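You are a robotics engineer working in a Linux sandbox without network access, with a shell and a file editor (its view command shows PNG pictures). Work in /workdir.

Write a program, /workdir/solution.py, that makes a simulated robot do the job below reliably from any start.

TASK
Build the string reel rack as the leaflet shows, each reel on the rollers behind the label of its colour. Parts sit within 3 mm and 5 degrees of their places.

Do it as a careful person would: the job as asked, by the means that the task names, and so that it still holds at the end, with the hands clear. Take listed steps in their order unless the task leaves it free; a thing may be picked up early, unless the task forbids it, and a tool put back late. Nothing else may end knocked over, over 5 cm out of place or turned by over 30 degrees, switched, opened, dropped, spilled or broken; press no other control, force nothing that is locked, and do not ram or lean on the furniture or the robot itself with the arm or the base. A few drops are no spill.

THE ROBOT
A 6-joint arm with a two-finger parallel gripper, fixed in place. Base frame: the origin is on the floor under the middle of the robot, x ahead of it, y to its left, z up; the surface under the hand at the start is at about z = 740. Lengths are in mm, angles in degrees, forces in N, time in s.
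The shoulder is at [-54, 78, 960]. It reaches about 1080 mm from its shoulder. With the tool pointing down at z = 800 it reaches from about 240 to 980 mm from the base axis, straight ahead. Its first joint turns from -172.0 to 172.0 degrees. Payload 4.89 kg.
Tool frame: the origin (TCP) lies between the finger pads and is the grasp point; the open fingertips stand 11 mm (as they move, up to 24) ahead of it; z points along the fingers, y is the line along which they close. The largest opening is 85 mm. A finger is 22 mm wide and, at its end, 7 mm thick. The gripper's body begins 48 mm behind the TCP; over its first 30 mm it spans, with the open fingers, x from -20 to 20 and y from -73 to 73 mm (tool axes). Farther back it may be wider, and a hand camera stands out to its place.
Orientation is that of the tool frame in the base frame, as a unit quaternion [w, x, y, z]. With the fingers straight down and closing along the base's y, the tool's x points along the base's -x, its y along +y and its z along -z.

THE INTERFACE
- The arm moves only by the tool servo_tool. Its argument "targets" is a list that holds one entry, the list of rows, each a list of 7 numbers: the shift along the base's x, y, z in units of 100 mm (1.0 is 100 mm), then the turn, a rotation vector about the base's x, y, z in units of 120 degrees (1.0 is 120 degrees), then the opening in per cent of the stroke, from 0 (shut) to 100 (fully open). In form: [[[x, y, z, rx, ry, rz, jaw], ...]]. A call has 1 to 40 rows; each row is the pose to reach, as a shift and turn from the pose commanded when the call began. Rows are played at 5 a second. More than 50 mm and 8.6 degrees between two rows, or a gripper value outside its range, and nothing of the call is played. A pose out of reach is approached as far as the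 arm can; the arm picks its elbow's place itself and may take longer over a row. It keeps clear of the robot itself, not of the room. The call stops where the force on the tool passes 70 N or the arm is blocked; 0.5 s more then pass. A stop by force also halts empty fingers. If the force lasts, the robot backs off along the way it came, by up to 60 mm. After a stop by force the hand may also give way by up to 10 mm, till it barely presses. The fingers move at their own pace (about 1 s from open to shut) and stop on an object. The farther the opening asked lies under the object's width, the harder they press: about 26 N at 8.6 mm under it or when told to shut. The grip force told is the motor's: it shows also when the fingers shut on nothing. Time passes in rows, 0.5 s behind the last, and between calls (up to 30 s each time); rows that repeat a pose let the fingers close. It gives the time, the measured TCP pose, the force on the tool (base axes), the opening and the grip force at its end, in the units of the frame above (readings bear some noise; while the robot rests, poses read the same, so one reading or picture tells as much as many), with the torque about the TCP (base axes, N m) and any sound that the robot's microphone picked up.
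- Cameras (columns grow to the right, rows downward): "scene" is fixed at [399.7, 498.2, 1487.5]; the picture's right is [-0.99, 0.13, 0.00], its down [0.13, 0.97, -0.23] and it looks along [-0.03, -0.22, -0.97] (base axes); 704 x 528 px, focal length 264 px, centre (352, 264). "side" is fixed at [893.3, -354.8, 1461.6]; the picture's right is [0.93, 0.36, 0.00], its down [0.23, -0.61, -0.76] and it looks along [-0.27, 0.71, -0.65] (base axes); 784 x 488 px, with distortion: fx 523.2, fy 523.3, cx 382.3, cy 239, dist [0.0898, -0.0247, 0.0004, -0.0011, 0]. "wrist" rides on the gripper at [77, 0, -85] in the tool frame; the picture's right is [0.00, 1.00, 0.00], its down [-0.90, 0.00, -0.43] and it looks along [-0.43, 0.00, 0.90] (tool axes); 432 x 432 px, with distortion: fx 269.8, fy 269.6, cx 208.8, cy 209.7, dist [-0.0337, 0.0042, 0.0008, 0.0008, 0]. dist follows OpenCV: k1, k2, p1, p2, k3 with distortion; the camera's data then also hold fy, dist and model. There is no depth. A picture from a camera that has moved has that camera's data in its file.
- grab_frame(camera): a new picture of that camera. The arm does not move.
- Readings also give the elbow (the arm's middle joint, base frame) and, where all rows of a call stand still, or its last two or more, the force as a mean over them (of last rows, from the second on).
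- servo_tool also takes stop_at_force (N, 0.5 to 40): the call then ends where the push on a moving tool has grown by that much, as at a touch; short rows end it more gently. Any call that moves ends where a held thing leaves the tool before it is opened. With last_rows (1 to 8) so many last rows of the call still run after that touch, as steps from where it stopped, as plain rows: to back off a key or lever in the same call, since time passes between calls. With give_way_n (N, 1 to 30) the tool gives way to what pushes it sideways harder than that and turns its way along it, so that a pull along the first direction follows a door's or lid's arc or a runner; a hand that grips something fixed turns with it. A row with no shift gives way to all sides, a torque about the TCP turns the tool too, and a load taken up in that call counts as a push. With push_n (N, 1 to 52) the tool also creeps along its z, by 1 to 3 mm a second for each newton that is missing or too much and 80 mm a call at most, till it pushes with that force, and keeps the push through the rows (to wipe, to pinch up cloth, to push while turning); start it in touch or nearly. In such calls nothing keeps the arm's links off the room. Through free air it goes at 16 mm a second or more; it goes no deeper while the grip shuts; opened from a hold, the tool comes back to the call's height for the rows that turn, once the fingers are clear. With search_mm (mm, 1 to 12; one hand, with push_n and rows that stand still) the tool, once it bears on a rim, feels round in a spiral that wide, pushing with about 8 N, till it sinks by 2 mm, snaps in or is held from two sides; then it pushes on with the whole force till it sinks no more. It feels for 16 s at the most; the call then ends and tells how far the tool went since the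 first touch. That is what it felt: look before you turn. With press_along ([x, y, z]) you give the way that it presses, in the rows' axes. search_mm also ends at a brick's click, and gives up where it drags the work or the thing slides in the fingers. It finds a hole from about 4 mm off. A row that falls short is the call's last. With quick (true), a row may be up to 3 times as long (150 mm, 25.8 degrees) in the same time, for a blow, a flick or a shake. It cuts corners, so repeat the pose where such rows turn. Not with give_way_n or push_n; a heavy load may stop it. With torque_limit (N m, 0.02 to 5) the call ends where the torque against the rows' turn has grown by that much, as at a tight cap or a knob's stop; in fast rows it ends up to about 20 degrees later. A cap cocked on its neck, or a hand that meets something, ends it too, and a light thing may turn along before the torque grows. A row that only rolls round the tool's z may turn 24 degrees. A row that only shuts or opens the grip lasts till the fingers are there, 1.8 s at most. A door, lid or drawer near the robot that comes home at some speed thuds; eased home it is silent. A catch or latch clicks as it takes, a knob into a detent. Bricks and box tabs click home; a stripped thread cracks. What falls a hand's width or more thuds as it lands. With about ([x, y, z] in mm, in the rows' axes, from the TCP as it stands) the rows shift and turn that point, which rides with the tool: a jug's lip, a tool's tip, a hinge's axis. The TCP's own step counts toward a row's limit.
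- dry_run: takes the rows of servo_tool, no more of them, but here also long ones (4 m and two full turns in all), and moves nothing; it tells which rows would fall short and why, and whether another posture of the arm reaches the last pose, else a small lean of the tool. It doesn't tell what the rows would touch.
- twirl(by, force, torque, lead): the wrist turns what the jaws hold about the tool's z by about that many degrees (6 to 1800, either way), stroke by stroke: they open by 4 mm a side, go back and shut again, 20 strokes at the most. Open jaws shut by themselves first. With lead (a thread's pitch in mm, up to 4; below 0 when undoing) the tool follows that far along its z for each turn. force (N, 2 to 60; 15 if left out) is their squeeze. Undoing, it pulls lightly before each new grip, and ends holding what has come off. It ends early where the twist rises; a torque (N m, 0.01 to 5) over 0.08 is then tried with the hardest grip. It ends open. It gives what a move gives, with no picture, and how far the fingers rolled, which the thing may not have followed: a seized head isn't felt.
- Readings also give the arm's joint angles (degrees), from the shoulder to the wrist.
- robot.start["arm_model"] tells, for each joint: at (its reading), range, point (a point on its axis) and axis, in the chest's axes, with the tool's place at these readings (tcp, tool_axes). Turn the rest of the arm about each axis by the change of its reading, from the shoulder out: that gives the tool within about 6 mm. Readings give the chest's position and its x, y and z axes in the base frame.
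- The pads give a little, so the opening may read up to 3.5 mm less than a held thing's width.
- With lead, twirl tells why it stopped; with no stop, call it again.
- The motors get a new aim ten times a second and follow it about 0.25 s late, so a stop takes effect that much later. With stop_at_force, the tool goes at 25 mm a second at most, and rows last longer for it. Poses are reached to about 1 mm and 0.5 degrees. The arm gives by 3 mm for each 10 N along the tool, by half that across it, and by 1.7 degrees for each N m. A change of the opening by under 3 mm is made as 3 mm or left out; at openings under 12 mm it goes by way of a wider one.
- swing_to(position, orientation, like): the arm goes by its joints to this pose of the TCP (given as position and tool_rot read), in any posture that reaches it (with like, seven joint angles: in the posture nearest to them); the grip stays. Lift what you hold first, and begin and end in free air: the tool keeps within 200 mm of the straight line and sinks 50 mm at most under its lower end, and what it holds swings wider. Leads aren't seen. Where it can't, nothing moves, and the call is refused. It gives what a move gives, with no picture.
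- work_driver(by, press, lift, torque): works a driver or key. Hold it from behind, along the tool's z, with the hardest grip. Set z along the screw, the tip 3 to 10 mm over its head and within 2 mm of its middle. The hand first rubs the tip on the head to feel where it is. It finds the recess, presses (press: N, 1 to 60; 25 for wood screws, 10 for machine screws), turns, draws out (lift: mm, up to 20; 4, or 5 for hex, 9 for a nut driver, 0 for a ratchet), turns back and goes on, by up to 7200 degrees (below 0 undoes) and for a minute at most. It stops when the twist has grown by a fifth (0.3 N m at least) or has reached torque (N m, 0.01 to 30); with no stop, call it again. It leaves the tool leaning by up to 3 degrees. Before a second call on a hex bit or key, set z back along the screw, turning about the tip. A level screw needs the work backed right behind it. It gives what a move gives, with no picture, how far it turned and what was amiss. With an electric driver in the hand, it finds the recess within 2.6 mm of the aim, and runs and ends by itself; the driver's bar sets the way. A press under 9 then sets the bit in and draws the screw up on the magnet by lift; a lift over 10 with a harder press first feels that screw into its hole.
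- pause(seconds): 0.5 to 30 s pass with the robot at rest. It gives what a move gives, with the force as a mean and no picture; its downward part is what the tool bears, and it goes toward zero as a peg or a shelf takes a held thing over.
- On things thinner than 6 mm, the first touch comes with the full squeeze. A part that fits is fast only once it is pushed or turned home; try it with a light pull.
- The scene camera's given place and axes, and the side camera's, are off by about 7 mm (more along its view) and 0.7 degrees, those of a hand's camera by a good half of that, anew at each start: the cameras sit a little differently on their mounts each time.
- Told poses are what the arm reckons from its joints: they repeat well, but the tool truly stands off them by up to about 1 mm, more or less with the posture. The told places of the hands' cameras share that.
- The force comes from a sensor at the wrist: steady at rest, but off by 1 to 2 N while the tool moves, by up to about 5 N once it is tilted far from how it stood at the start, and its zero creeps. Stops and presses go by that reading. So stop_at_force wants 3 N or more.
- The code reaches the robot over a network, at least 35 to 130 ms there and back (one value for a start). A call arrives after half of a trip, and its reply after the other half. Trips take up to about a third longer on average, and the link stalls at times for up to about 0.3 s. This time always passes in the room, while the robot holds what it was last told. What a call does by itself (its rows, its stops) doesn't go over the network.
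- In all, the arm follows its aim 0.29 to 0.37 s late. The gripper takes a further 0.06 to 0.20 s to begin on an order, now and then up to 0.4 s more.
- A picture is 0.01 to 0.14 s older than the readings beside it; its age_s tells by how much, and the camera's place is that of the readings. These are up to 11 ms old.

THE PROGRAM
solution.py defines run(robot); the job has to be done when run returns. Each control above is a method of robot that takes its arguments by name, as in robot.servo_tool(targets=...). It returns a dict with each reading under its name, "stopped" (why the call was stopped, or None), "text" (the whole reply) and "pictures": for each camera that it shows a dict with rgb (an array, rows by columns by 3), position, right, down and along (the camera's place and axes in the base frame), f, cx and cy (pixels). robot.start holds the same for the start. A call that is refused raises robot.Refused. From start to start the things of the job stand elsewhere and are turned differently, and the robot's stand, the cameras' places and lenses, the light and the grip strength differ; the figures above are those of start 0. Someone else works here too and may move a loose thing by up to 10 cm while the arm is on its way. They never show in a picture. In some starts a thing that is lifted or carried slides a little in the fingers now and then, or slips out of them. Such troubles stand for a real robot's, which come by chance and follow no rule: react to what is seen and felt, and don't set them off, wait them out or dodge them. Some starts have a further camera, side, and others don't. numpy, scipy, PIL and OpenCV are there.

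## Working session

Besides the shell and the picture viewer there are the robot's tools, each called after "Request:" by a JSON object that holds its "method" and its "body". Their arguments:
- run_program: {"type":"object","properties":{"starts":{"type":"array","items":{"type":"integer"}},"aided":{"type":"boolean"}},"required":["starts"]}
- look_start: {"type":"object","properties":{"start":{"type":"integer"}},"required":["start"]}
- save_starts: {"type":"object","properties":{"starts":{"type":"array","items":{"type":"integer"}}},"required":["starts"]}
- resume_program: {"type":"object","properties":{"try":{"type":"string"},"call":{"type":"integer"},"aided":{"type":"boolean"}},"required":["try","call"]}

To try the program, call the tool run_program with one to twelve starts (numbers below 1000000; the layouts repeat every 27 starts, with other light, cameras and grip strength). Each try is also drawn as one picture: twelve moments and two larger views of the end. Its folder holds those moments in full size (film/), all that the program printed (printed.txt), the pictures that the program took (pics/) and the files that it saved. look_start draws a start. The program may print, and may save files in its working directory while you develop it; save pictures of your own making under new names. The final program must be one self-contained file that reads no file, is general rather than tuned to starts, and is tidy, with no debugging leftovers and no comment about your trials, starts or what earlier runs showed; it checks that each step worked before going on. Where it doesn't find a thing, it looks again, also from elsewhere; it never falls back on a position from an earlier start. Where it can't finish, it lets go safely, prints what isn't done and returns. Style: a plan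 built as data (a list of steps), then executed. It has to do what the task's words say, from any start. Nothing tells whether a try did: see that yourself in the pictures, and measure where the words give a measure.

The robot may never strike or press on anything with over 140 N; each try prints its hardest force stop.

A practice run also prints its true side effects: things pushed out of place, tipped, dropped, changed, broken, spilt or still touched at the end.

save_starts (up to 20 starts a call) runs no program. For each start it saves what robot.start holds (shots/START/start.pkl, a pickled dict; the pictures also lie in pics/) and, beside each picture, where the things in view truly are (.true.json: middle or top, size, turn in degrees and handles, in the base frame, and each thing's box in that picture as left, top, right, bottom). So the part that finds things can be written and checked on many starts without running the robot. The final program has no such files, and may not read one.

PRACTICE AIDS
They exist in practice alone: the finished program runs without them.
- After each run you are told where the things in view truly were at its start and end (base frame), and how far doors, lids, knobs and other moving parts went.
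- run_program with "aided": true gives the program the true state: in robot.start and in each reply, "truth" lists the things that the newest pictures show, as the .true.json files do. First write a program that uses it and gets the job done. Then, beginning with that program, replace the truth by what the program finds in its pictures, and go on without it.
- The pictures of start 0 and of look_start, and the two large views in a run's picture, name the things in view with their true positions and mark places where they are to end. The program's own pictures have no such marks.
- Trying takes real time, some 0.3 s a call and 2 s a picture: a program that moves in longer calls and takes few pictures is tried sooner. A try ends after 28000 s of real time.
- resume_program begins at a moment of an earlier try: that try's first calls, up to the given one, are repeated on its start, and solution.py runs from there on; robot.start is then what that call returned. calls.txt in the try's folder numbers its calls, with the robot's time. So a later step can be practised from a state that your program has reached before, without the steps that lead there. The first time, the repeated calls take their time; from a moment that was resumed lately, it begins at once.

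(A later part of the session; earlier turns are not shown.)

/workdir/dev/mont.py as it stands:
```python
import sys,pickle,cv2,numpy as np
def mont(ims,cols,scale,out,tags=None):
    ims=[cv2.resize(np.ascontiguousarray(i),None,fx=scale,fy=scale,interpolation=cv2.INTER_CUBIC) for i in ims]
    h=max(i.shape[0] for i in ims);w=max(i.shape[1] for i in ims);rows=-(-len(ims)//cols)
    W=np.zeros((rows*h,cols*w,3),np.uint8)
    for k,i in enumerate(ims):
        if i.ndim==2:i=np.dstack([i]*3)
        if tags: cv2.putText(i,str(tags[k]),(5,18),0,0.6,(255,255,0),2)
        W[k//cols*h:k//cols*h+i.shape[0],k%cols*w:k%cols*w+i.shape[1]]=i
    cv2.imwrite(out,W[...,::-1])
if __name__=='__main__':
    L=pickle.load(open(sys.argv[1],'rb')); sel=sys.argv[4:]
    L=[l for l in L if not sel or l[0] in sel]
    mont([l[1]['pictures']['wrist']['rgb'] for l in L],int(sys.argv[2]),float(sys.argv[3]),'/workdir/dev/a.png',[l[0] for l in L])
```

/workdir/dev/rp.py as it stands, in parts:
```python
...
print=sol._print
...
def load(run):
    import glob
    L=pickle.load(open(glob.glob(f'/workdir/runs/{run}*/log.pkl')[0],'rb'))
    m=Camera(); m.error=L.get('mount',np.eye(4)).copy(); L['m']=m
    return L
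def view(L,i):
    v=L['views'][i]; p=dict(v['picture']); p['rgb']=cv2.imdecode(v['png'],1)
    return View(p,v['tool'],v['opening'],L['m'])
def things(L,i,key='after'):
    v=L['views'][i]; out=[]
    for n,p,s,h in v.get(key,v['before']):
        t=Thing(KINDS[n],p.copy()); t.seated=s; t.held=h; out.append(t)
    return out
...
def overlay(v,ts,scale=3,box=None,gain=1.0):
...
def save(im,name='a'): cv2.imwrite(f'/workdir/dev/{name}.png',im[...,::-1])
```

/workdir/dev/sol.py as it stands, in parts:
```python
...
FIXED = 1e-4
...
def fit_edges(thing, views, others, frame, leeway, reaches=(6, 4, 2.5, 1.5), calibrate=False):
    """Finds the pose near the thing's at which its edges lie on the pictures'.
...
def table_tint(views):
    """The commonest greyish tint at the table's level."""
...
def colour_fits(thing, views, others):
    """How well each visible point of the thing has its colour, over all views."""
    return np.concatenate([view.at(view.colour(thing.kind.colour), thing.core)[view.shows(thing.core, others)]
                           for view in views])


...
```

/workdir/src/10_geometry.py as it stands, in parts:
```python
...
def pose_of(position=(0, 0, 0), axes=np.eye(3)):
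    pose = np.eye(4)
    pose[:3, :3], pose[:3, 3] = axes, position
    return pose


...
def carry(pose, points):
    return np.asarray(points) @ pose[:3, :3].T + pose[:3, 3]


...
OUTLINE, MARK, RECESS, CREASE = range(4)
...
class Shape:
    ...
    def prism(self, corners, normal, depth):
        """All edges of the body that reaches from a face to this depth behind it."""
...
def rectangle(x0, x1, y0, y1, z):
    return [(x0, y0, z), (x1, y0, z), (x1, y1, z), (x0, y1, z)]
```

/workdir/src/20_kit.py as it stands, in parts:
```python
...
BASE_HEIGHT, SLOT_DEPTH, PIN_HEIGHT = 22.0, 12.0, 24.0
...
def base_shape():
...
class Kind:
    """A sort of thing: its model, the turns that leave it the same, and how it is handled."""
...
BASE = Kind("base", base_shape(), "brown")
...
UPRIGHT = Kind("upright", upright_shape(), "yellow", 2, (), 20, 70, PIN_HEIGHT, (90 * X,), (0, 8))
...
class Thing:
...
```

```bash
cd /workdir/runs/011_start0; wc trace.txt; grep -v "settle\|view \|choice" trace.txt | cut -c1-200 | head -230
```

```text
  569  6562 34674 trace.txt
[12] found base 0.67 [666.41 338.63 763.  ] [ -0.     0.   -47.76]
[12] calibrated [1.   0.72] [ 0.52  2.37 -4.19] [-0.03  0.37  0.23]
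[12] tall leaflet 0.79 [880.97 458.61 874.15]
[12] tall upright 0.75 [545.86 498.58 840.39]
[12] tall upright 0.82 [595.42 548.08 839.5 ]
[12] tall teal reel 0.62 [869.25 131.85 804.57]
[12] tall purple reel 0.61 [821.18 183.82 808.  ]
[12] tall orange reel 0.61 [917.84  81.87 806.83]
[22] calibrated [0.99 0.74] [ 0.85  1.56 -4.12] [-0.12  0.34  0.23]
[22] tall leaflet 0.86 [880.7  458.75 874.15]
[22] tall upright 0.89 [545.73 498.58 839.5 ]
[22] tall upright 0.83 [595.22 548.07 839.5 ]
[22] tall teal reel 0.61 [869.22 131.89 804.36]
[22] tall purple reel 0.63 [821.03 183.74 808.  ]
[22] tall orange reel 0.7 [918.11  82.03 805.88]
[22] found top bar 0.76 [420.   532.33 763.  ] [  0.    -0.   135.03]
[22] found divider 0.91 [502.84 654.9  778.  ] [  0.    -0.   -53.88]
[22] found divider 0.84 [406.   644.42 778.  ] [  0.   -0.  165.9]
[22] found divider 0.91 [600.99 666.06 770.  ] [  0.    -0.   -70.58]
[22] found divider 0.84 [381.9  744.21 770.  ] [   0.      0.   -142.15]
[22] found roller 0.58 [340.19 452.69 758.  ] [ -0.    -0.   -45.05]
[22] found roller 0.54 [378.86 491.45 758.  ] [ -0.     0.   134.91]
[22] labels ('teal', 'orange', 'purple') [0.96 0.94 0.93]
[22] == step divider into slot 1 1
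[22] grip divider [381.9  744.21 770.  ] [ 0.    0.   26.45] lean 0.0 30 None
[24] fit part 0.91 158 [-0.38 -0.2  -0.01] [-0.   -0.   -0.15]
[27] gripped 16.1 [0.  0.2 0. ] [-0.5  -0.13  0.05]
[28]    true black divider [381.0, 744.0, 839.0] 128.0 0 in tool [ 0.8 -0.3 27.1] w 16.1
[29]    true black divider [620.0, 410.0, 836.0] 132.0 0 in tool [ 0.   0.2 26.5] w 16.1
[30] fit held 0.92 108 [ 0.15 -0.13 -0.19] [ 0.03 -0.   -0.08] centre [-0.33 -0.13 26.32]
[30] fit base 0.92 265 [-0.02 -0.14  0.03] [ 0.   -0.   -0.07]
[32]    true black divider [620.0, 410.0, 812.0] 132.0 0 in tool [ 0.7  0.5 26.6] w 16.1
[33]    true black divider [620.0, 410.0, 797.0] 132.0 0 in tool [ 1.2  0.  26.4] w 16.1
[37] TEXT ["stopped in row 11: the force on the tool changed by as much as was asked; the commanded pose now lies on the row's line, as far along as the tool got"]
[37]    true black divider [620.0, 410.0, 780.0] 132.0 0 in tool [ 1.1  0.2 26.6] w 16.1
[37] inserted divider 0 True before [  0.2    0.   -17.25] after [-0.24  0.06 -0.25] [ 0.6 -0.1  0.8]
[40] seated? divider into slot 1 0.7 142 0.5
[40] == step divider into slot 2 1
[40] grip divider [406.   644.42 778.  ] [-0.    0.   26.45] lean 0.0 30 None
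[42] fit part 0.81 158 [-0.27 -0.05 -0.  ] [-0.   -0.   -0.09]
[45] gripped 16.1 [ 0.1 -0.2  0.4] [0.25 0.46 0.05]
[46]    true black divider [405.0, 644.0, 848.0] 76.0 0 in tool [ 1.2 -0.4 26.2] w 16.1
[47]    true black divider [656.0, 370.0, 860.0] 132.0 0 in tool [ 0.9  0.7 26.5] w 16.1
[48] fit held 0.83 106 [ 0.41 -0.15 -0.23] [-0.08 -0.   -0.03] centre [ 0.5  -0.14 26.28]
[48] fit base 0.94 302 [-0.15 -0.2   0.02] [ 0.   -0.    0.09]
[50]    true black divider [656.0, 370.0, 812.0] 132.0 0 in tool [ 1.7  0.2 25.8] w 16.1
[51]    true black divider [656.0, 370.0, 797.0] 132.0 0 in tool [ 1.1  0.2 25.9] w 16.1
[54] TEXT ["stopped in row 11: the force on the tool changed by as much as was asked; the commanded pose now lies on the row's line, as far along as the tool got"]
[54]    true black divider [657.0, 370.0, 780.0] 132.0 0 in tool [ 1.3 -0.4 26.5] w 16.1
[54] inserted divider 0 True before [  0.11  -0.04 -16.98] after [-0.4   0.02 -0.18] [0.4 0.2 0.8]
[57] seated? divider into slot 2 0.76 142 0.43
[57] == step divider into slot 3 1
[57] grip divider [600.99 666.06 770.  ] [ 0.    0.   26.45] lean 0.0 30 None
[59] fit part 0.95 158 [-0.43 -0.43 -0.  ] [-0.  -0.   0.1]
[62] gripped 16.1 [ 0.2 -0.1  0.4] [-0.2   0.2  -0.35]
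[63]    true black divider [600.0, 666.0, 840.0] 19.0 0 in tool [ 0.1  0.3 26.2] w 16.1
[64]    true black divider [692.0, 330.0, 860.0] -48.0 0 in tool [ 0.8  0.3 25.9] w 16.1
[65] fit held 0.77 106 [ 0.37 -0.11 -0.71] [-0.06 -0.   -0.05] centre [ 0.09 -0.1  25.4 ]
[65] fit base 0.96 238 [-0.1  -0.06  0.01] [0.   0.   0.02]
[67]    true black divider [693.0, 330.0, 811.0] -48.0 0 in tool [ 0.3 -0.1 26.2] w 16.1
[68]    true black divider [693.0, 330.0, 796.0] -48.0 0 in tool [ 0.5 -0.3 25.8] w 16.1
[69] TEXT ["stopped in row 10: the force on the tool changed by as much as was asked; the commanded pose now lies on the row's line, as far along as the tool got"]
[69]    true black divider [693.0, 331.0, 780.0] -48.0 0 in tool [ 0.3  0.5 25.9] w 16.1
[69] inserted divider 0 True before [ -0.    -0.15 -16.34] after [-0.38 -0.07 -0.44] [ 0.5 -0.4  0.9]
[72] seated? divider into slot 3 0.79 142 0.68
[72] == step divider into slot 4 1
[72] grip divider [502.84 654.9  778.  ] [ 0.    0.   26.45] lean 0.0 30 None
[74] fit part 0.96 158 [-0.3  -0.17  0.  ] [0.   0.   0.14]
[77] gripped 16.1 [ 0.2 -0.2  0.5] [-0.32 -0.15  0.34]
[78]    true black divider [502.0, 655.0, 848.0] 36.0 0 in tool [-0.4 -0.1 26.7] w 16.1
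[79]    true black divider [729.0, 290.0, 860.0] -48.0 0 in tool [-0.1 -0.1 26.6] w 16.1
[80] fit held 0.75 107 [-1.39 -0.19  0.94] [ 0.05 -1.05 -0.05] centre [-1.93 -0.2  27.72]
[80] fit base 0.94 108 [-0.13  0.01  0.  ] [0.  0.  0.1]
[82]    true black divider [728.0, 290.0, 813.0] -48.0 1 in tool [-0.2  0.2 26.5] w 16.1
[83]    true black divider [728.0, 290.0, 799.0] -48.0 1 in tool [-0.6  0.4 26.3] w 16.1
[88] TEXT ["stopped in row 8: the force on the tool changed by as much as was asked; the commanded pose now lies on the row's line, as far along as the tool got"]
[88]    true black divider [728.0, 290.0, 789.0] -48.0 5 in tool [ 0.   0.1 26.1] w 16.1
[88] inserted divider 0 True before [  0.27   0.12 -16.68] after [-0.35  0.18 -7.29] [ 0.  -0.1 -1.1]
[89] fit held 0.76 95 [-0.52 -0.09 -0.02] [-0.01  2.72 -0.1 ] centre [-1.91 -0.29 27.79]
[89] height 10.4
[90]    true black divider [728.0, 290.0, 806.0] -48.0 4 in tool [ 0.3  0.5 26.4] w 16.1
[91]    true black divider [727.0, 290.0, 814.0] -48.0 2 in tool [ 0.1  0.9 26.1] w 16.1
[92] fit held 0.79 105 [ 0.05  0.21 -0.19] [0.03 0.26 0.03] centre [-1.8  -0.09 27.61]
[92] fit base 0.83 88 [ 0.01 -0.07  0.  ] [ 0.   -0.    0.01]
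[93]    true black divider [728.0, 290.0, 799.0] -48.0 1 in tool [-0.4  0.4 26.3] w 16.1
[94] TEXT ["stopped in row 9: the force on the tool changed by as much as was asked; the commanded pose now lies on the row's line, as far along as the tool got"]
[94]    true black divider [728.0, 290.0, 788.0] -48.0 6 in tool [ 0.5  0.4 25.8] w 16.1
[94] inserted divider 1 True before [ -0.41   0.07 -17.69] after [-1.17  0.04 -6.17] [ 0.5 -0.3 -1.2]
[95] fit held 0.73 91 [-0.45  0.   -0.44] [0.02 4.81 0.03] centre [-1.31 -0.09 27.28]
[95] height 11.61
[96]    true black divider [727.0, 289.0, 806.0] -48.0 6 in tool [ 0.9  0.5 25.7] w 16.1
[97]    true black divider [728.0, 290.0, 813.0] -48.0 1 in tool [ 0.3  0.2 26.2] w 16.1
[98] fit held 0.77 102 [-0.11  0.14  0.46] [-0.02 -0.    0.04] centre [-1.43  0.06 27.74]
[98] fit base 0.92 88 [ 0.35  1.23 -0.  ] [-0.    0.   -0.24]
[99]    true black divider [730.0, 289.0, 799.0] -48.0 1 in tool [ 0.5  0.  25.8] w 16.1
[102] TEXT ["stopped in row 11: the force on the tool changed by as much as was asked; the commanded pose now lies on the row's line, as far along as the tool got"]
[102]    true black divider [729.0, 290.0, 780.0] -48.0 0 in tool [ 0.9  0.4 25.8] w 16.1
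[102] inserted divider 2 True before [ -2.75  -0.86 -17.14] after [-0.31 -0.13  1.8 ] [0.4 0.  1.7]
[105] seated? divider into slot 4 0.83 138 0.35
[105] == step roller into the front notches 1
[105] grip roller [340.19 452.69 758.  ] [-3.  0. 17.] lean 0.0 26 None
[107] fit part 0.88 159 [-0.2   0.18  0.02] [ 0. -0. -0.]
[110] gripped 11.9 [-1.7 -1.9  0. ] [-0.06  0.31 -0.12]
[111]    true steel roller [340.0, 453.0, 798.0] -135.0 90 in tool [-2.9 -0.1 17.2] w 11.9
[112]    true steel roller [650.0, 327.0, 836.0] -138.0 90 in tool [-3.2 -0.4 21.1] w 11.5
[113] fit held 0.87 95 [0.14 0.27 4.04] [-0.02  0.    0.04] centre [-2.97  0.27 20.91]
[113] fit base 0.98 48 [ 0.  -0.6  0. ] [-0. -0.  0.]
[114]    true steel roller [650.0, 326.0, 840.0] -138.0 90 in tool [-3.5 -0.1 21. ] w 11.5
[116]    true steel roller [649.0, 327.0, 825.0] -138.0 90 in tool [-2.9  0.1 21.1] w 11.5
[117] TEXT ["stopped in row 13: the force on the tool changed by as much as was asked; the commanded pose now lies on the row's line, as far along as the tool got"]
[117]    true steel roller [650.0, 327.0, 800.0] -138.0 90 in tool [-2.9 -0.1 20.7] w 11.5
[117] inserted roller 0 True before [  0.02  -0.48 -25.11] after [-0.31  0.47  0.29] [ 0.5 -0.1 -0.2]
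[120] seated? roller into the front notches 0.94 87 1.25
[120] == step roller into the rear notches 1
[120] grip roller [378.86 491.45 758.  ] [ 3.  0. 17.] lean 0.0 26 None
[122] fit part 0.9 159 [ 0.07 -0.46  0.01] [-0.  0.  0.]
[125] gripped 11.5 [-0.3 -0.5  0.2] [0.09 0.12 0.29]
[126]    true steel roller [378.0, 492.0, 798.0] -135.0 90 in tool [-2.3 -0.7 17. ] w 11.5
[127]    true steel roller [701.0, 374.0, 837.0] -138.0 90 in tool [-2.6 -0.4 20.1] w 11.9
[128] fit held 0.89 92 [0.12 0.21 1.78] [-0.01  0.   -0.03] centre [-2.82  0.21 19.07]
[128] fit base 1.0 56 [ 0.  -0.4  0. ] [-0.    0.    0.07]
[129]    true steel roller [701.0, 374.0, 839.0] -138.0 90 in tool [-2.7 -0.5 19.6] w 11.9
[131]    true steel roller [700.0, 374.0, 825.0] -138.0 90 in tool [-2.5 -0.6 19.1] w 11.9
[132] TEXT ["stopped in row 13: the force on the tool changed by as much as was asked; the commanded pose now lies on the row's line, as far along as the tool got"]
[132]    true steel roller [701.0, 374.0, 800.0] -138.0 90 in tool [-2.3 -0.7 19.8] w 11.9
[132] inserted roller 0 True before [  0.55  -0.17 -24.96] after [-0.24  0.77 -0.66] [ 0.   0.3 -0.2]
[135] seated? roller into the rear notches 0.95 87 0.99
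[135] == step teal reel behind its label 1
[135] grip teal reel [869.22 131.89 804.36] [ 0.   -0.08 54.74] lean 1.37 44 None
[137] fit part 0.81 98 [-0.15 -1.04 -0.01] [ 0.   0.  -0.1]
[140] gripped 30.1 [ 0.3 -0.1  0.1] [-0.06  0.36 -0.39]
[141]    true teal string reel [867.0, 131.0, 883.0] -135.0 90 in tool [ 1.9  0.2 50.7] w 30.1
[142]    true teal string reel [637.0, 389.0, 893.0] -138.0 90 in tool [ 2.   0.3 50.8] w 30.1
[143] fit held 0.84 70 [ 1.04 -0.16 -3.64] [-0.05  0.   -0.03] centre [ 0.91 -0.13 50.71]
[143] fit base 0.89 150 [-0.06  0.09  0.01] [-0.   -0.    0.08]
[144]    true teal string reel [638.0, 390.0, 890.0] -138.0 90 in tool [ 2.1  0.8 50.1] w 30.1
[146]    true teal string reel [638.0, 390.0, 874.0] -138.0 90 in tool [ 2.6  0.4 51. ] w 30.1
[147] TEXT ["stopped in row 10: the force on the tool changed by as much as was asked; the commanded pose now lies on the row's line, as far along as the tool got"]
[147]    true teal string reel [638.0, 391.0, 856.0] -138.0 90 in tool [ 1.9  0.8 50.9] w 30.1
[147] inserted teal reel 0 True before [ -0.55  -0.11 -18.64] after [-0.37  0.21 -0.54] [ 0.3 -0.2 -1.7]
[150] seated? teal reel behind its label 0.97 98 0.96
[150] == step orange reel behind its label 1
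[150] grip orange reel [918.11  82.03 805.88] [-2.86 -0.31 54.67] lean 1.07 44 None
[152] fit part 0.9 97 [0.51 0.09 0.02] [ 0.    0.   -0.03]
[155] gripped 30.1 [-0.3  0.   0.1] [-0.1   0.33 -0.41]
[156]    true orange string reel [917.0, 82.0, 883.0] -135.0 90 in tool [ 1.   0.1 51.8] w 30.1
[157]    true orange string reel [674.0, 350.0, 998.0] -137.0 90 in tool [ 1.2  0.3 51.5] w 30.1
[158] fit held 0.92 69 [ 1.44 -0.03 -2.97] [ 0.02  0.   -0.09] centre [ 1.12 -0.04 51.36]
[158] fit base 0.94 155 [ 0.01 -0.03  0.  ] [-0.    0.   -0.05]
[159]    true orange string reel [675.0, 350.0, 995.0] -137.0 90 in tool [ 1.6 -0.1 51.9] w 30.1
[160]    true orange string reel [675.0, 351.0, 889.0] -137.0 90 in tool [ 1.2  0.3 51.4] w 30.1
[161] fit held 0.96 69 [-0.07 -0.01  0.27] [-0.03 -0.   -0.06] centre [ 1.05 -0.04 51.63]
[161] fit base 0.91 117 [-0.    0.39  0.  ] [-0.   0.  -0.1]
[162]    true orange string reel [675.0, 351.0, 874.0] -138.0 90 in tool [ 1.1  0.6 52.3] w 30.1
[163] TEXT ["stopped in row 10: the force on the tool changed by as much as was asked; the commanded pose now lies on the row's line, as far along as the tool got"]
[163]    true orange string reel [675.0, 351.0, 856.0] -138.0 90 in tool [ 1.4  0.8 51.7] w 30.1
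[163] inserted orange reel 0 True before [  0.43   0.07 -19.02] after [ 0.   -0.07 -0.42] [-0.2 -0.9  0.1]
[166] seated? orange reel behind its label 0.96 98 0.13
[166] == step purple reel behind its label 1
[166] grip purple reel [821.03 183.74 808.  ] [-0.    0.   54.74] lean 0.0 44 None
[168] fit part 0.86 97 [-0.01 -0.04 -0.  ] [ 0.   -0.    0.01]
[171] gripped 30.1 [ 0.  -1.   0.2] [0.01 0.68 0.06]
[172]    true purple string reel [820.0, 184.0, 883.0] -135.0 90 in tool [ 0.5  1.1 54.3] w 30.1
[173]    true purple string reel [711.0, 311.0, 996.0] -138.0 90 in tool [ 0.4  0.8 54.5] w 30.1
[174] fit held 0.77 71 [ 0.33  0.08 -0.05] [-0.04  0.   -0.  ] centre [ 0.36  0.11 54.75]
[174] fit base 0.91 109 [0.15 0.37 0.  ] [0.  0.  0.1]
[176]    true purple string reel [712.0, 311.0, 889.0] -138.0 90 in tool [ 0.3  0.4 55. ] w 30.1
[177] fit held 0.85 72 [-0.6  -0.02 -0.37] [-0.07 -0.    0.01] centre [-0.25  0.14 54.38]
[177] fit base 0.88 109 [-0.14 -0.01  0.  ] [-0.    0.   -0.06]
[178]    true purple string reel [711.0, 311.0, 875.0] -138.0 90 in tool [ 0.3  1.  54.3] w 30.1
[179] TEXT ["stopped in row 11: the force on the tool changed by as much as was asked; the commanded pose now lies on the row's line, as far along as the tool got"]
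[179]    true purple string reel [711.0, 311.0, 856.0] -138.0 90 in tool [ 0.5  0.9 54.4] w 30.1
[179] inserted purple reel 0 True before [  0.23  -0.09 -19.26] after [-0.03  0.01 -0.36] [ 0.4 -0.1  0. ]
[182] seated? purple reel behind its label 0.91 98 0.83
[182] == step upright onto pin 1 1
[182] grip upright [595.22 548.07 839.5 ] [ -0.     0.   150.34] lean 0.0 34 None
[184] fit part 0.94 142 [-0.15  0.38 -0.  ] [ 0.  0. -0.]
[187] gripped 19.9 [ 0.4 -0.3 -0.2] [ 0.36  0.49 -0.03]
[188]    true yellow upright [594.0, 548.0, 911.0] -45.0 0 in tool [ 0.8  0.6 57.4] w 19.9
[189]    true yellow upright [598.0, 437.0, 1029.0] -116.0 0 in tool [ 0.4  0.1 57.1] w 19.9
[190] fit held 0.93 108 [ 0.01  0.29 -0.26] [-0.13  0.12  0.  ] centre [ 0.2   0.38 58.54]
[190] fit base 0.96 82 [ 0.07 -0.8   0.  ] [-0. -0. -0.]
[192]    true yellow upright [597.0, 437.0, 899.0] -116.0 0 in tool [ 0.8 -0.2 57.3] w 19.6
[193] fit held 0.9 108 [ 0.03 -0.16 -0.86] [-0.05 -0.33 -0.  ] centre [-0.02  0.26 57.68]
[193] fit base 0.9 49 [ 0.06 -0.06  0.  ] [-0.   -0.   -0.09]
[194]    true yellow upright [597.0, 437.0, 883.0] -116.0 0 in tool [ 0.8  0.  57. ] w 19.6
[195] TEXT ["stopped in row 15: the force on the tool changed by as much as was asked; the commanded pose now lies on the row's line, as far along as the tool got"]
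[195]    true yellow upright [597.0, 437.0, 855.0] -116.0 0 in tool [ 1.2  0.2 57.3] w 19.6
[195] inserted upright 0 True before [  0.42   0.31 -28.73] after [-0.18  0.04 -1.03] [0.1 0.1 0.1]
[198] seated? upright onto pin 1 0.98 124 0.19
[198] == step upright onto pin 2 1
[198] grip upright [545.73 498.58 839.5 ] [  0.     0.   150.34] lean 0.0 34 None
[200] fit part 0.95 142 [-0.19  0.6  -0.  ] [ 0.  0. -0.]
[203] gripped 19.6 [ 0.3 -0.1  0.1] [ 0.46  0.21 -0.14]
[204]    true yellow upright [545.0, 498.0, 911.0] -45.0 0 in tool [ 1.5 -0.1 57.6] w 19.6
[205]    true yellow upright [753.0, 264.0, 1058.0] 34.0 0 in tool [ 1.  0. 57.] w 19.6
[206] fit held 0.92 108 [ 0.   -0.13  0.43] [-0.08  0.18 -0.  ] centre [ 0.63 -0.07 59.13]
[206] fit base 0.98 82 [ 0.05 -0.29 -0.  ] [-0.   -0.    0.17]
[208]    true yellow upright [753.0, 264.0, 899.0] 34.0 0 in tool [ 1.2  0.  57.1] w 19.6
[209] fit held 0.92 107 [ 0.   -0.37 -0.49] [-0.   -0.07 -0.  ] centre [ 0.58 -0.44 58.64]
[209] fit base 0.62 74 [ 3.63  0.28 -0.  ] [-0.    0.    0.15]
[210]    true yellow upright [756.0, 261.0, 883.0] 36.0 0 in tool [ 1.1  0.  58.3] w 19.6
[212] TEXT ["stopped in row 6: the force on the tool changed by as much as was asked; the commanded pose now lies on the row's line, as far along as the tool got"]
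[212]    true yellow upright [755.0, 261.0, 879.0] 36.0 0 in tool [ 1.1  0.9 58.2] w 19.6
[212] inserted upright 0 True before [ -0.33  -0.08 -29.08] after [ -0.23  -0.03 -24.98] [ 0.1 -0.2  0.1]
[213] fit held 0.96 108 [0.   0.19 1.1 ] [-0.05 -0.05  0.  ] centre [ 0.54 -0.21 59.74]
[213] height 23.88
[214]    true yellow upright [755.0, 261.0, 890.0] 36.0 0 in tool [ 1.   0.7 58.6] w 19.6
[215]    true yellow upright [756.0, 262.0, 899.0] 36.0 0 in tool [ 0.5 -0.  58.2] w 19.6
[216] fit held 0.91 107 [-0.01  0.28 -0.41] [-0.04 -0.18  0.  ] centre [ 0.4   0.1  59.33]
[216] fit base 0.94 49 [-0.02  0.48  0.  ] [ 0.   -0.   -0.36]
[217]    true yellow upright [756.0, 262.0, 884.0] 36.0 0 in tool [ 0.5  0.2 57.9] w 19.6
[220] TEXT ["stopped in row 6: the force on the tool changed by as much as was asked; the commanded pose now lies on the row's line, as far along as the tool got"]
[220]    true yellow upright [756.0, 261.0, 879.0] 36.0 0 in tool [ 1.1  0.1 58.2] w 19.6
[220] inserted upright 1 True before [  0.25   0.14 -28.89] after [  0.16   0.11 -24.29] [-0.2 -0.1  0.5]
[221] fit held 0.95 107 [ 0.01 -0.16  0.32] [ 0.09  0.12 -0.  ] centre [ 0.5  -0.13 59.64]
[221] height 23.97
[222]    true yellow upright [756.0, 261.0, 891.0] 36.0 0 in tool [ 0.9  0.  58. ] w 19.6
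[223]    true yellow upright [756.0, 261.0, 898.0] 36.0 0 in tool [ 1.   0.3 58.7] w 19.6
[224] fit held 0.93 108 [ 0.    0.03 -0.01] [ 0.03 -0.04  0.  ] centre [ 0.47 -0.12 59.63]
[224] fit base 0.9 48 [0.26 0.34 0.  ] [ 0.   -0.   -0.05]
[225]    true yellow upright [757.0, 261.0, 884.0] 36.0 0 in tool [ 0.9  0.5 58.1] w 19.6
[226] TEXT ["stopped in row 6: the force on the tool changed by as much as was asked; the commanded pose now lies on the row's line, as far along as the tool got"]
[226]    true yellow upright [757.0, 261.0, 879.0] 36.0 0 in tool [ 0.8  0.6 58.3] w 19.6
[226] inserted upright 2 True before [  0.67  -1.06 -28.88] after [  0.72  -1.14 -24.08] [ 0.3 -0.1  0.1]
[227] fit held 0.94 109 [0.01 0.04 0.16] [-0.08 -0.04  0.  ] centre [ 0.45 -0.01 59.79]
[227] height 23.93
[228]    true yellow upright [757.0, 261.0, 891.0] 36.0 0 in tool [ 1.   0.6 58.2] w 19.6
[229]    true yellow upright [756.0, 261.0, 899.0] 36.0 0 in tool [ 1.1  0.7 58. ] w 19.6
[230] fit held 0.89 109 [ 0.01  0.02 -0.1 ] [-0.    0.02  0.  ] centre [ 0.47  0.01 59.69]
```

View /workdir/runs/011_start0/film.png

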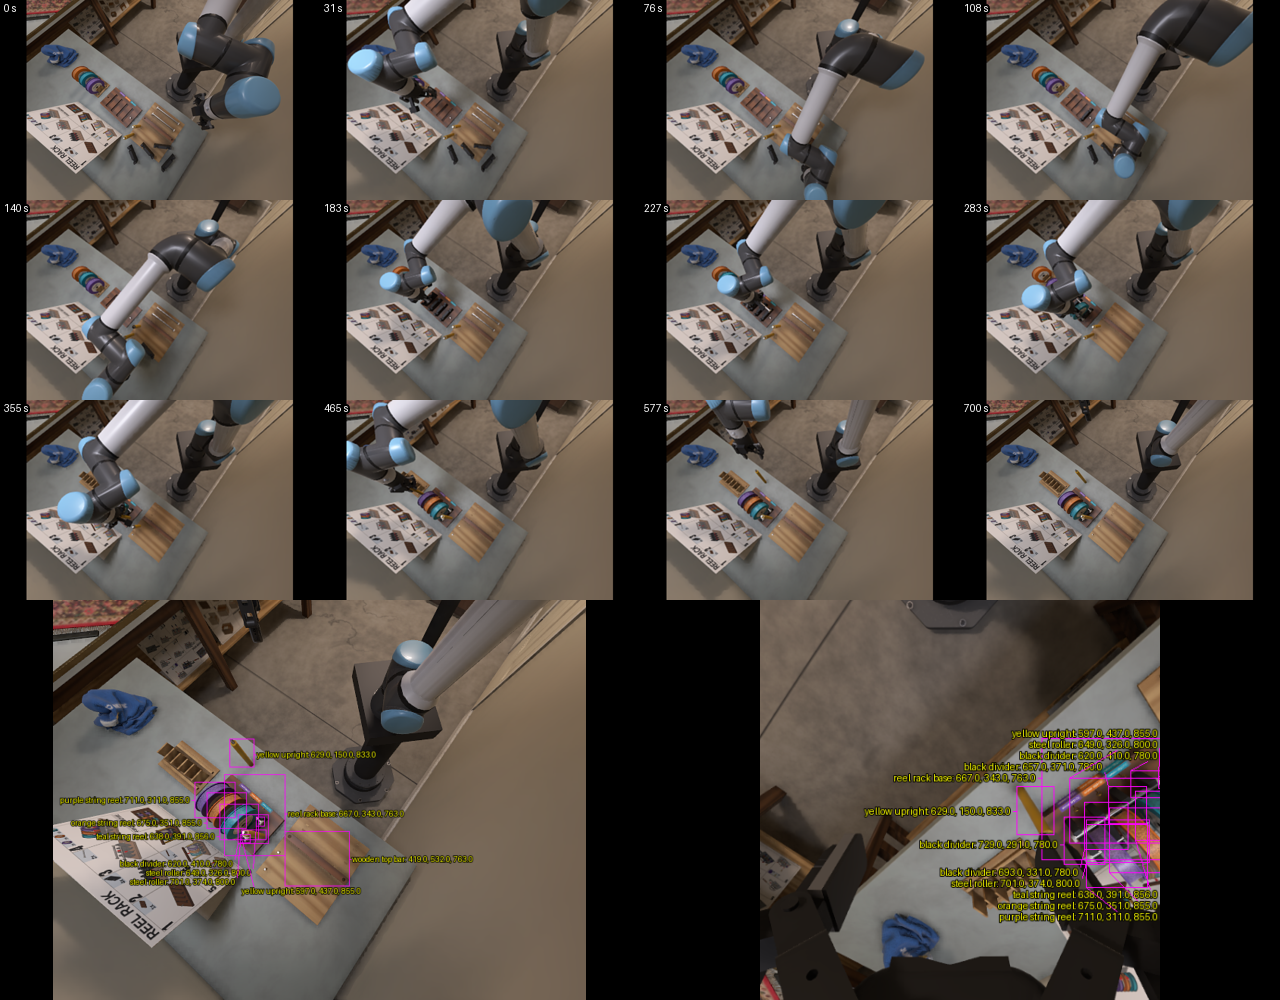

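```bash
cd /workdir/runs/011_start0; grep -n "view" trace.txt | awk '{printf "%s%s ", $1,$3}' | sed 's/[0-9]*://g'; echo; grep -v "settle\|view \|choice\|TEXT" trace.txt | cut -c1-160 | awk -F'[][]' '$2>=290' | head -60; head -5 calls.txt | cut -c1-200; ls pics | wc -l
```

```text
[2]0 [4]1 [6]2 [8]3 [10]4 [12]5 [14]6 [16]7 [18]8 [20]9 [22]10 [24]11 [30]12 [40]13 [42]14 [48]15 [57]16 [59]17 [65]18 [72]19 [74]20 [80]21 [89]22 [92]23 [95]24 [98]25 [105]26 [107]27 [113]28 [120]29 [122]30 [128]31 [135]32 [137]33 [143]34 [150]35 [152]36 [158]37 [161]38 [166]39 [168]40 [174]41 [177]42 [182]43 [184]44 [190]45 [193]46 [198]47 [200]48 [206]49 [209]50 [213]51 [216]52 [221]53 [224]54 [227]55 [230]56 [240]57 [243]58 [247]59 [250]60 [259]61 [262]62 [265]63 [268]64 [271]65 [274]66 [279]67 [282]68 [286]69 [289]70 [293]71 [296]72 [302]73 [305]74 [308]75 [311]76 [317]77 [319]78 [321]79 [327]80 [329]81 [331]82 [331]upright [331]divider [334]83 [336]84 [338]85 [338]upright [338]divider [341]86 [343]87 [345]88 [345]divider [345]upright [348]89 [350]90 [352]91 [352]upright [355]92 [357]93 [359]94 [359]upright [362]95 [364]96 [366]97 [366]upright [369]98 [371]99 [373]100 [373]upright [376]101 [378]102 [380]103 
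[290]    true yellow upright [755.0, 259.0, 884.0] 36.0 0 in tool [ 0.6 -0.2 58.3] w 19.6
[292]    true yellow upright [754.0, 259.0, 879.0] 36.0 0 in tool [ 0.3  0.7 58.2] w 19.6
[292] inserted upright 10 True before [  1.58   2.1  -28.8 ] after [  1.64   2.16 -24.2 ] [0.6 0.  0.7]
[293] fit held 0.94 107 [0.01 0.05 0.13] [-0.03  0.01  0.  ] centre [ 0.18  0.   59.55]
[293] height 24.07
[294]    true yellow upright [755.0, 259.0, 890.0] 36.0 0 in tool [ 0.5 -0.3 58.5] w 19.6
[295]    true yellow upright [756.0, 262.0, 899.0] 36.0 0 in tool [ 0.4  0.1 57.9] w 19.6
[296] fit held 0.93 108 [0.01 0.15 0.3 ] [ 0.05 -0.13  0.  ] centre [ 0.09  0.12 59.85]
[296] fit base 0.92 48 [ 0.01 -0.04  0.  ] [ 0.   -0.   -0.01]
[297]    true yellow upright [757.0, 263.0, 884.0] 36.0 0 in tool [ 0.7  0.5 58.5] w 19.6
[301]    true yellow upright [757.0, 263.0, 879.0] 36.0 0 in tool [ 0.5  0.6 58.3] w 19.6
[301] inserted upright 11 True before [ -0.99  -2.1  -28.68] after [ -0.9   -2.13 -23.87] [0.7 0.5 0.4]
[302] fit held 0.94 108 [ 0.01 -0.19 -0.12] [ 0.01  0.07 -0.  ] centre [ 0.14 -0.08 59.73]
[302] height 23.99
[303]    true yellow upright [757.0, 263.0, 891.0] 36.0 0 in tool [ 0.5  0.4 58. ] w 19.6
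[304]    true yellow upright [756.0, 261.0, 898.0] 36.0 0 in tool [ 0.5  0.1 58.6] w 19.6
[305] fit held 0.93 107 [ 0.    0.12 -0.09] [ 0.02 -0.    0.  ] centre [ 0.15  0.02 59.63]
[305] fit base 0.92 48 [ 0.03 -0.02  0.  ] [ 0.   -0.    0.03]
[306]    true yellow upright [753.0, 261.0, 884.0] 36.0 0 in tool [ 0.6  0.9 58.5] w 19.6
[307]    true yellow upright [753.0, 261.0, 879.0] 36.0 0 in tool [ 0.7  0.8 58.2] w 19.6
[307] inserted upright 12 True before [ -0.95   1.9  -29.29] after [ -1.08   2.08 -23.99] [0.9 0.2 0.9]
[308] fit held 0.95 107 [ 0.01 -0.05 -0.12] [ 0.01 -0.03 -0.  ] centre [ 0.13 -0.03 59.51]
[308] height 24.1
[309]    true yellow upright [753.0, 261.0, 890.0] 36.0 0 in tool [ 0.5  0.8 58.7] w 19.6
[310]    true yellow upright [756.0, 261.0, 899.0] 36.0 0 in tool [ 0.5  0.1 58. ] w 19.6
[311] fit held 0.93 107 [-0.   -0.07 -0.35] [-0.04 -0.07 -0.  ] centre [ 0.07 -0.07 59.16]
[311] fit base 0.9 48 [-0.2  -0.01  0.  ] [ 0.   -0.   -0.02]
[312]    true yellow upright [757.0, 259.0, 884.0] 36.0 0 in tool [ 1.1  0.6 58. ] w 19.6
[316]    true yellow upright [757.0, 259.0, 879.0] 36.0 0 in tool [ 0.3  0.4 58.3] w 19.6
[316] inserted upright 13 True before [  2.94  -0.05 -28.82] after [  2.98  -0.2  -24.51] [0.7 0.5 0.5]
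[317] fit held 0.94 107 [0.01 0.06 0.7 ] [-0.11 -0.01 -0.  ] centre [ 0.08  0.07 59.87]
[317] height 23.85
[318]    true yellow upright [757.0, 259.0, 891.0] 36.0 0 in tool [ 0.1  0.2 58.1] w 19.6
[319] fit held 0.95 107 [-0.   -0.24 -0.44] [-0.01 -0.06 -0.  ] centre [ 0.03 -0.16 59.43]
[319] set aside [630. 150. 740.] 0
[320]    true yellow upright [629.0, 150.0, 877.0] -81.0 0 in tool [ 0.8 -0.1 58. ] w 19.6
[321] fit held 0.93 107 [-0.01  0.31 -0.43] [ 0.13 -0.06  0.  ] centre [-0.02  0.06 59.  ]
[322]    true yellow upright [629.0, 150.0, 867.0] -81.0 0 in tool [ 0.8 -0.3 58.4] w 19.6
[323]    true yellow upright [629.0, 150.0, 833.0] -81.0 0 in tool [ 1.3 -0.5 58.2] w 19.6
[331] seated? divider into slot 4 0.28 158 0.46
[331] reviewed upright 0.48 [-0.59 -0.57 -0.69]
[331] reviewed divider 0.55 [-1.72  2.94 -0.98]
[331] found upright 0.48 [629.7  149.93 831.52] [   0.     -0.   -104.89]
[331] found divider 0.57 [730.76 291.46 778.09] [   0.      0.   -137.78]
[331] == step divider into slot 4 2
[331] PRINT divider into slot 4: there is no room to grip the divider
[338] reviewed upright 0.53 [-0.01  0.03 -0.02]
[338] reviewed divider 0.62 [ 0.53  0.8  -0.09]
[338] found upright 0.53 [629.69 149.95 831.5 ] [  -0.     -0.   -104.89]
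[338] == step divider into slot 4 3
[338] PRINT divider into slot 4: there is no room to grip the divider
[345] reviewed divider 0.58 [ 0.04  0.25 -0.  ]
[345] reviewed upright 0.57 [ 0.08  0.11 -0.  ]
[345] found upright 0.57 [629.76 150.07 831.5 ] [   0.     -0.   -104.89]
[345] found divider 0.58 [731.33 292.51 778.  ] [ 0.   -0.   42.04]
[345] == step divider into slot 4 4
[345] PRINT divider into slot 4: there is no room to grip the divider
[352] reviewed upright 0.64 [-0.06  0.16  0.  ]
[352] == step divider into slot 4 5
[352] PRINT divider into slot 4: there is no room to grip the divider
1 6.1 s servo_tool
2 6.2 s grab_frame
3 8.7 s servo_tool
4 8.8 s grab_frame
5 11.1 s servo_tool
214
```

```bash
cd /workdir/dev; cat > t.py <<'E'
from rp import *
L=load('011')
ims=[]
for i in (49,50,52,21):
    v=view(L,i); ims.append(overlay(v,things(L,i),scale=2,gain=1.3))
save(np.vstack([np.hstack(ims[:2]),np.hstack(ims[2:])]))
E
python3 t.py; ls ../runs/011_start0/pics | head -8; python3 - <<'E'
import pickle
L=pickle.load(open('/workdir/runs/011_start0/log.pkl','rb'))
print(L['calls'][0][2].keys()); print(L['calls'][0][2]['text'][:600])
E
```

```text
000_scene.json
000_scene.png
000_side.json
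000_side.png
000_wrist.json
000_wrist.png
003_wrist.json
003_wrist.png
dict_keys(['stopped', 'text', 'time_s', 'position', 'tool_rot', 'wrist_force', 'mean force', 'ft_torque', 'grip_width', 'grasp_force', 'joint angles', 'elbow', "joints allow a turn about the tool's z of", 'chest position', 'chest axes', 'truth'])
time_s: 6.1
position: [768.2, -136.1, 1139.8]
tool_rot: [-0.068, 0.087, 0.994, 0.007]
wrist_force: [-1.2, -0.2, 0.0]
mean force: [-0.36, -0.29, 0.22]
ft_torque: [0.01, -0.16, -0.04]
grip_width: 85.0
grasp_force: 0.0
joint angles: [-21.1, 38.5, 0.0, 36.7, 67.4, 91.4, -11.0]
elbow: [309.0, -88.8, 1293.0]
joints allow a turn about the tool's z of: [180.0, -160.0]
chest position: [0.2, -0.1, 959.8]
chest axes: [[1.0, -0.0001, 0.0], [0.0001, 1.0, 0.0], [0.0, 0.0, 1.0]]
```

View /workdir/dev/a.png

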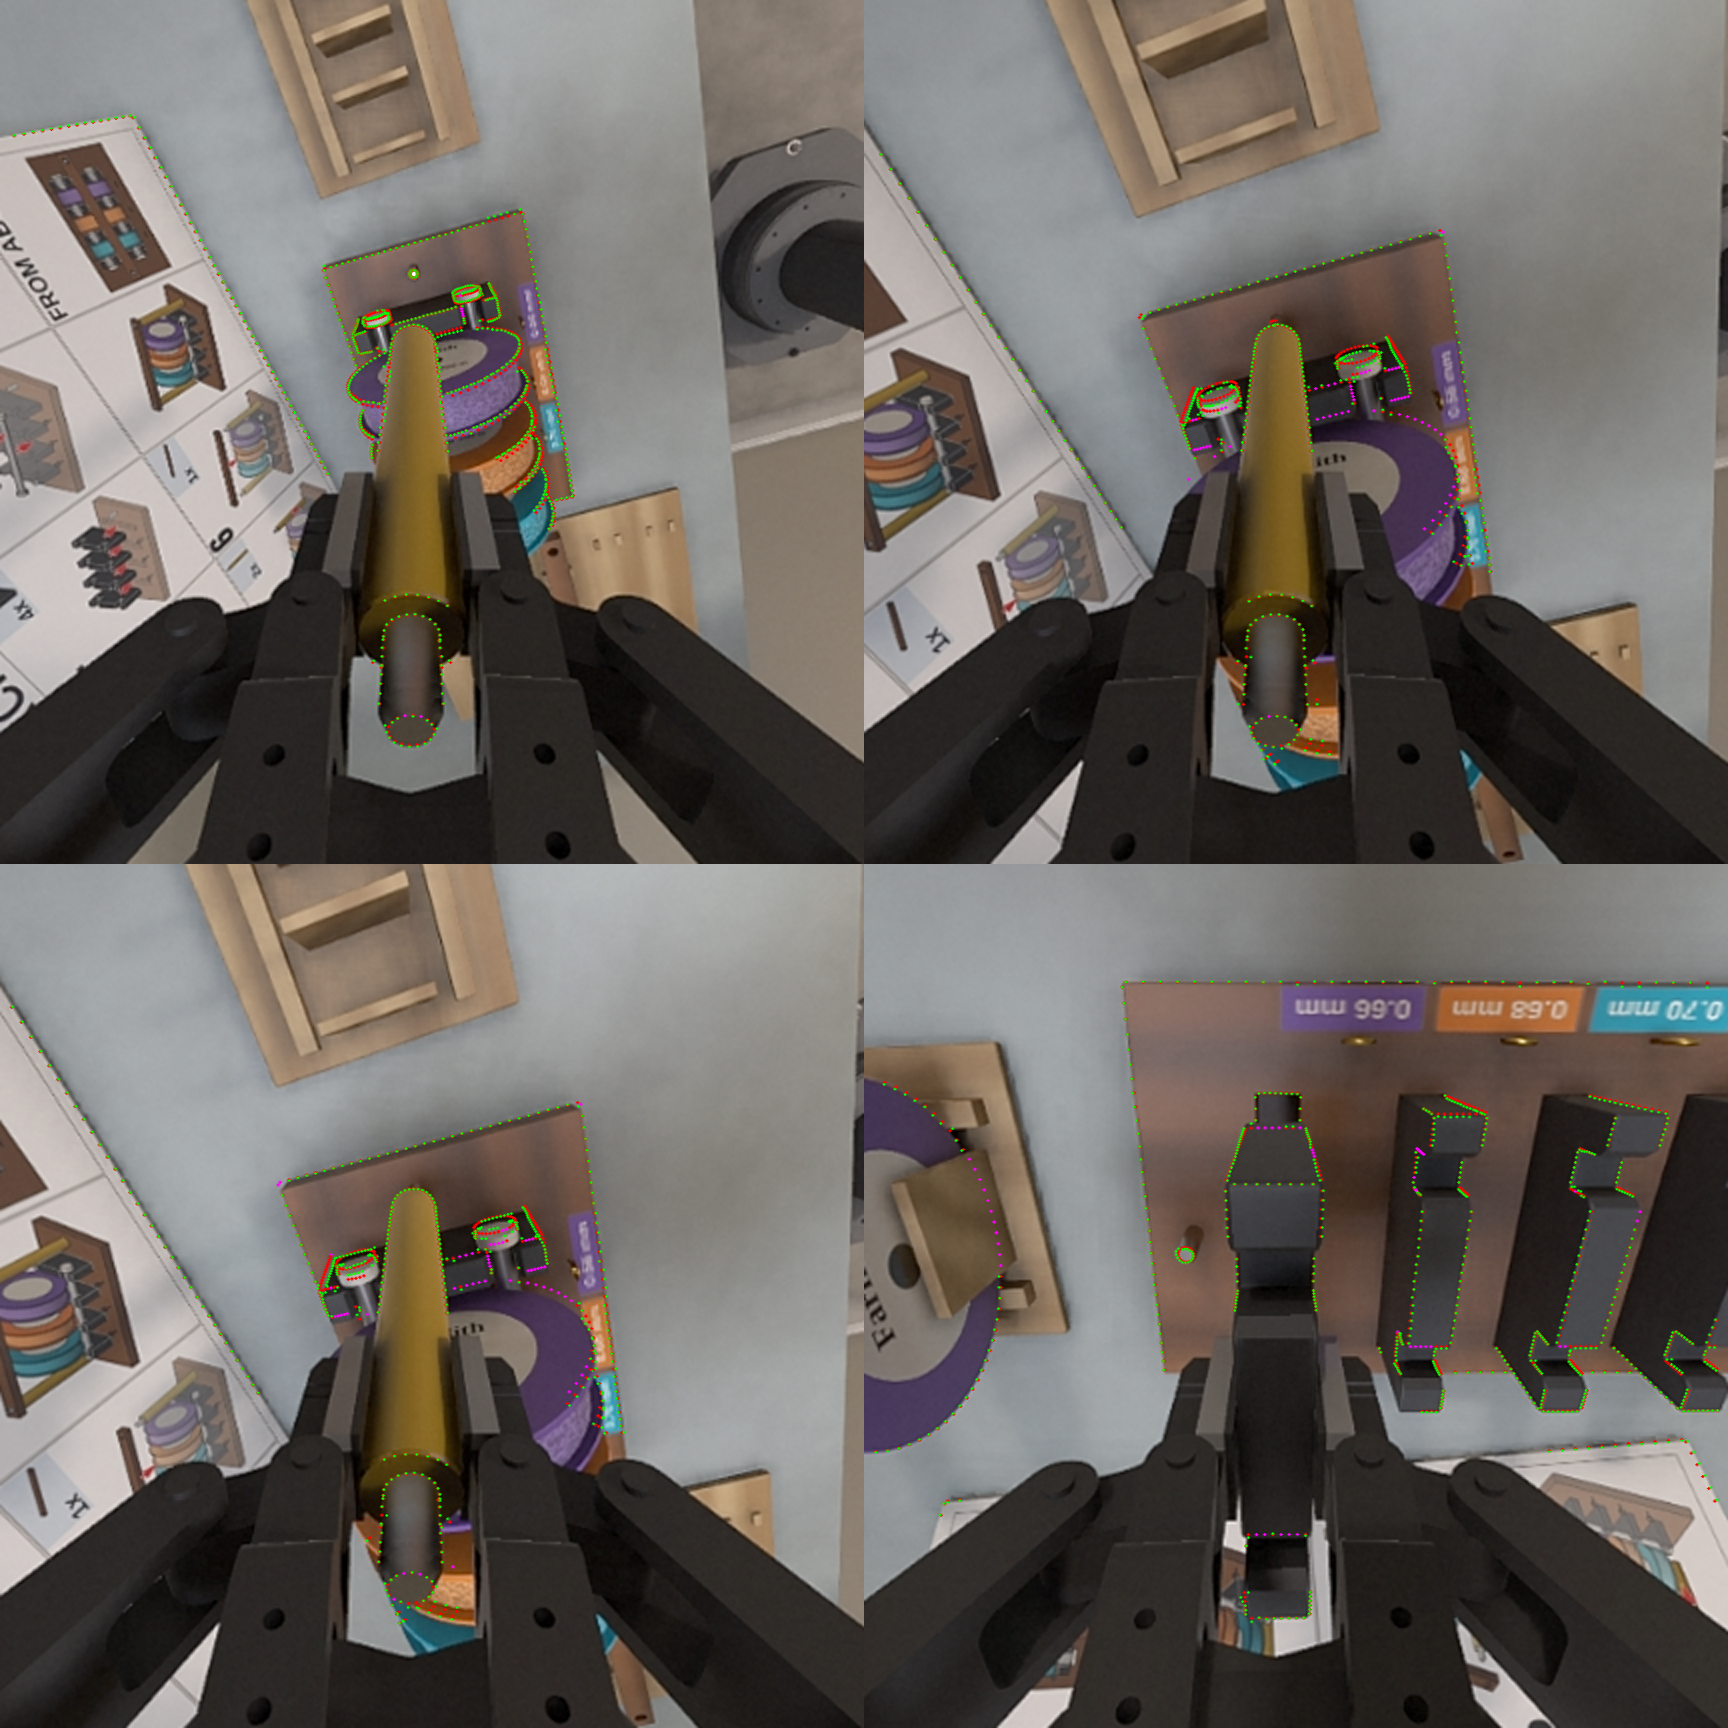

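```bash
cd /workdir/dev; cat > t.py <<'E'
from rp import *
import glob,copy
cv2.setNumThreads(1)
def shape2():
    s=base_shape(); 
    s.edges=s.edges[s.edges[:,12]!=OUTLINE]
    s.prism(rectangle(-135, 135, -91.9, 70.1, 0), Z, BASE_HEIGHT); return s
B2=Kind("base",shape2(),"brown")
def one(r):
    L=load(r); out=[]; ref=None
    for i,v in enumerate(L['views']):
        ts=things(L,i)
        if not any(t.held for t in ts): continue
        if ref is None: ref=[t for t in things(L,i,'before') if t.kind is BASE][0].pose
        vw=view(L,i); others=[t for t in ts if t.kind is not BASE]; held=[t for t in ts if t.held][0]
        p=carry(inv(ref),held.centre)*(1,1,0); row=[]
        if norm(p)>140: continue
        for k,re,lee in ((BASE,(6,4,2.5,1.5),3),(B2,(6,4,2.5,1.5),3),(BASE,(2,1.5),1),(B2,(2,1.5),1)):
            f=fit_edges(Thing(k,ref),[vw],others,ref,(lee,lee,0.1,0.01,0.01,lee*0.6),re)
            row+=[norm(carry(f.pose,p)-carry(ref,p)),f.support]
        out.append(row)
    return r,np.array(out)
runs=[r.split('/')[-1] for r in sorted(glob.glob('../runs/009*')+glob.glob('../runs/01*'))]
from multiprocessing import Pool
with Pool(2) as p:
    for r,o in p.imap(one,runs): print(r,len(o),'mean',o[:,::2].mean(0),'max',o[:,::2].max(0),'minsup',o[:,1::2].min(0))
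E
sed -i 's#{run}\*/log.pkl#{run}" + ("" if "start" in run else "*") + "/log.pkl#; s#glob.glob(f'"'"'/workdir/runs/#glob.glob(f"/workdir/runs/#; s#/log.pkl'"'"')\[0\]#/log.pkl")[0]#' rp.py; grep -n glob rp.py; python3 t.py
```

```text
9:    import glob
10:    L=pickle.load(open(glob.glob(f"/workdir/runs/{run}" + ("" if "start" in run else "*") + "/log.pkl")[0],'rb'))
009_start1 16 mean [0.56 0.39 0.31 0.32] max [3.4  0.78 0.54 0.74] minsup [0.63 0.73 0.87 0.73]
009_start2 16 mean [0.73 0.45 0.32 0.33] max [3.72 0.92 0.84 0.87] minsup [0.64 0.77 0.81 0.76]
010_start11 14 mean [0.39 0.36 0.34 0.31] max [0.83 0.63 0.74 0.58] minsup [0.84 0.69 0.84 0.7 ]
010_start13 16 mean [0.87 0.51 0.4  0.41] max [3.75 0.86 0.68 0.68] minsup [0.67 0.77 0.8  0.77]
010_start15 16 mean [0.74 0.45 0.36 0.39] max [3.47 0.76 0.69 0.62] minsup [0.55 0.68 0.83 0.67]
010_start16 16 mean [0.33 0.35 0.28 0.3 ] max [0.61 0.61 0.53 0.55] minsup [0.78 0.78 0.88 0.88]
010_start17 15 mean [0.8  0.43 0.37 0.37] max [3.9  0.77 0.58 0.57] minsup [0.63 0.81 0.94 0.81]
010_start23 16 mean [0.58 0.37 0.27 0.28] max [3.53 0.6  0.5  0.49] minsup [0.68 0.76 0.72 0.72]
010_start24 15 mean [0.4  0.42 0.32 0.33] max [0.7  0.7  0.53 0.57] minsup [0.81 0.79 0.82 0.79]
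010_start26 16 mean [0.67 0.58 0.61 0.5 ] max [1.2  1.09 1.15 1.05] minsup [0.6  0.6  0.66 0.66]
010_start3 16 mean [0.47 0.49 0.41 0.44] max [0.82 0.82 0.78 0.78] minsup [0.88 0.83 0.86 0.84]
010_start6 16 mean [0.53 0.38 0.28 0.32] max [3.26 0.81 0.57 0.77] minsup [0.68 0.72 0.8  0.71]
010_start7 16 mean [0.34 0.43 0.31 0.33] max [0.5  0.98 0.49 0.54] minsup [0.85 0.77 0.84 0.76]
010_start8 16 mean [0.35 0.37 0.3  0.32] max [0.66 0.64 0.6  0.59] minsup [0.85 0.87 0.85 0.87]
011_start0 47 mean [2.61 0.41 0.24 0.33] max [4.44 0.77 0.49 0.53] minsup [0.74 0.76 0.79 0.76]
```

```bash
cd /workdir/dev; cat > t.py <<'E'
from rp import *
L=load('011')
vs=[view(L,i) for i in range(6)]; L['m'].tint=table_tint(vs)
ims=[]
ts=things(L,82); vs=[view(L,i) for i in (80,81,82)]
u=[t for t in ts if t.kind is UPRIGHT and not t.seated][0]; others=[t for t in ts if t is not u]
for v in vs:
    ims.append(overlay(v,[u],scale=1.5,gain=1.3))
    f=fit_edges(u,[v],others,pose_of(u.centre),(FIXED,)*6,(2,)); print(f.support,f.samples,colour_fits(u,[v],others).mean())
save(np.hstack(ims))
E
python3 t.py
```

```text
0.8345323741007195 139 0.18724696
0.8888888888888888 144 0.00852484
0.9857142857142858 140 0.7488641
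```

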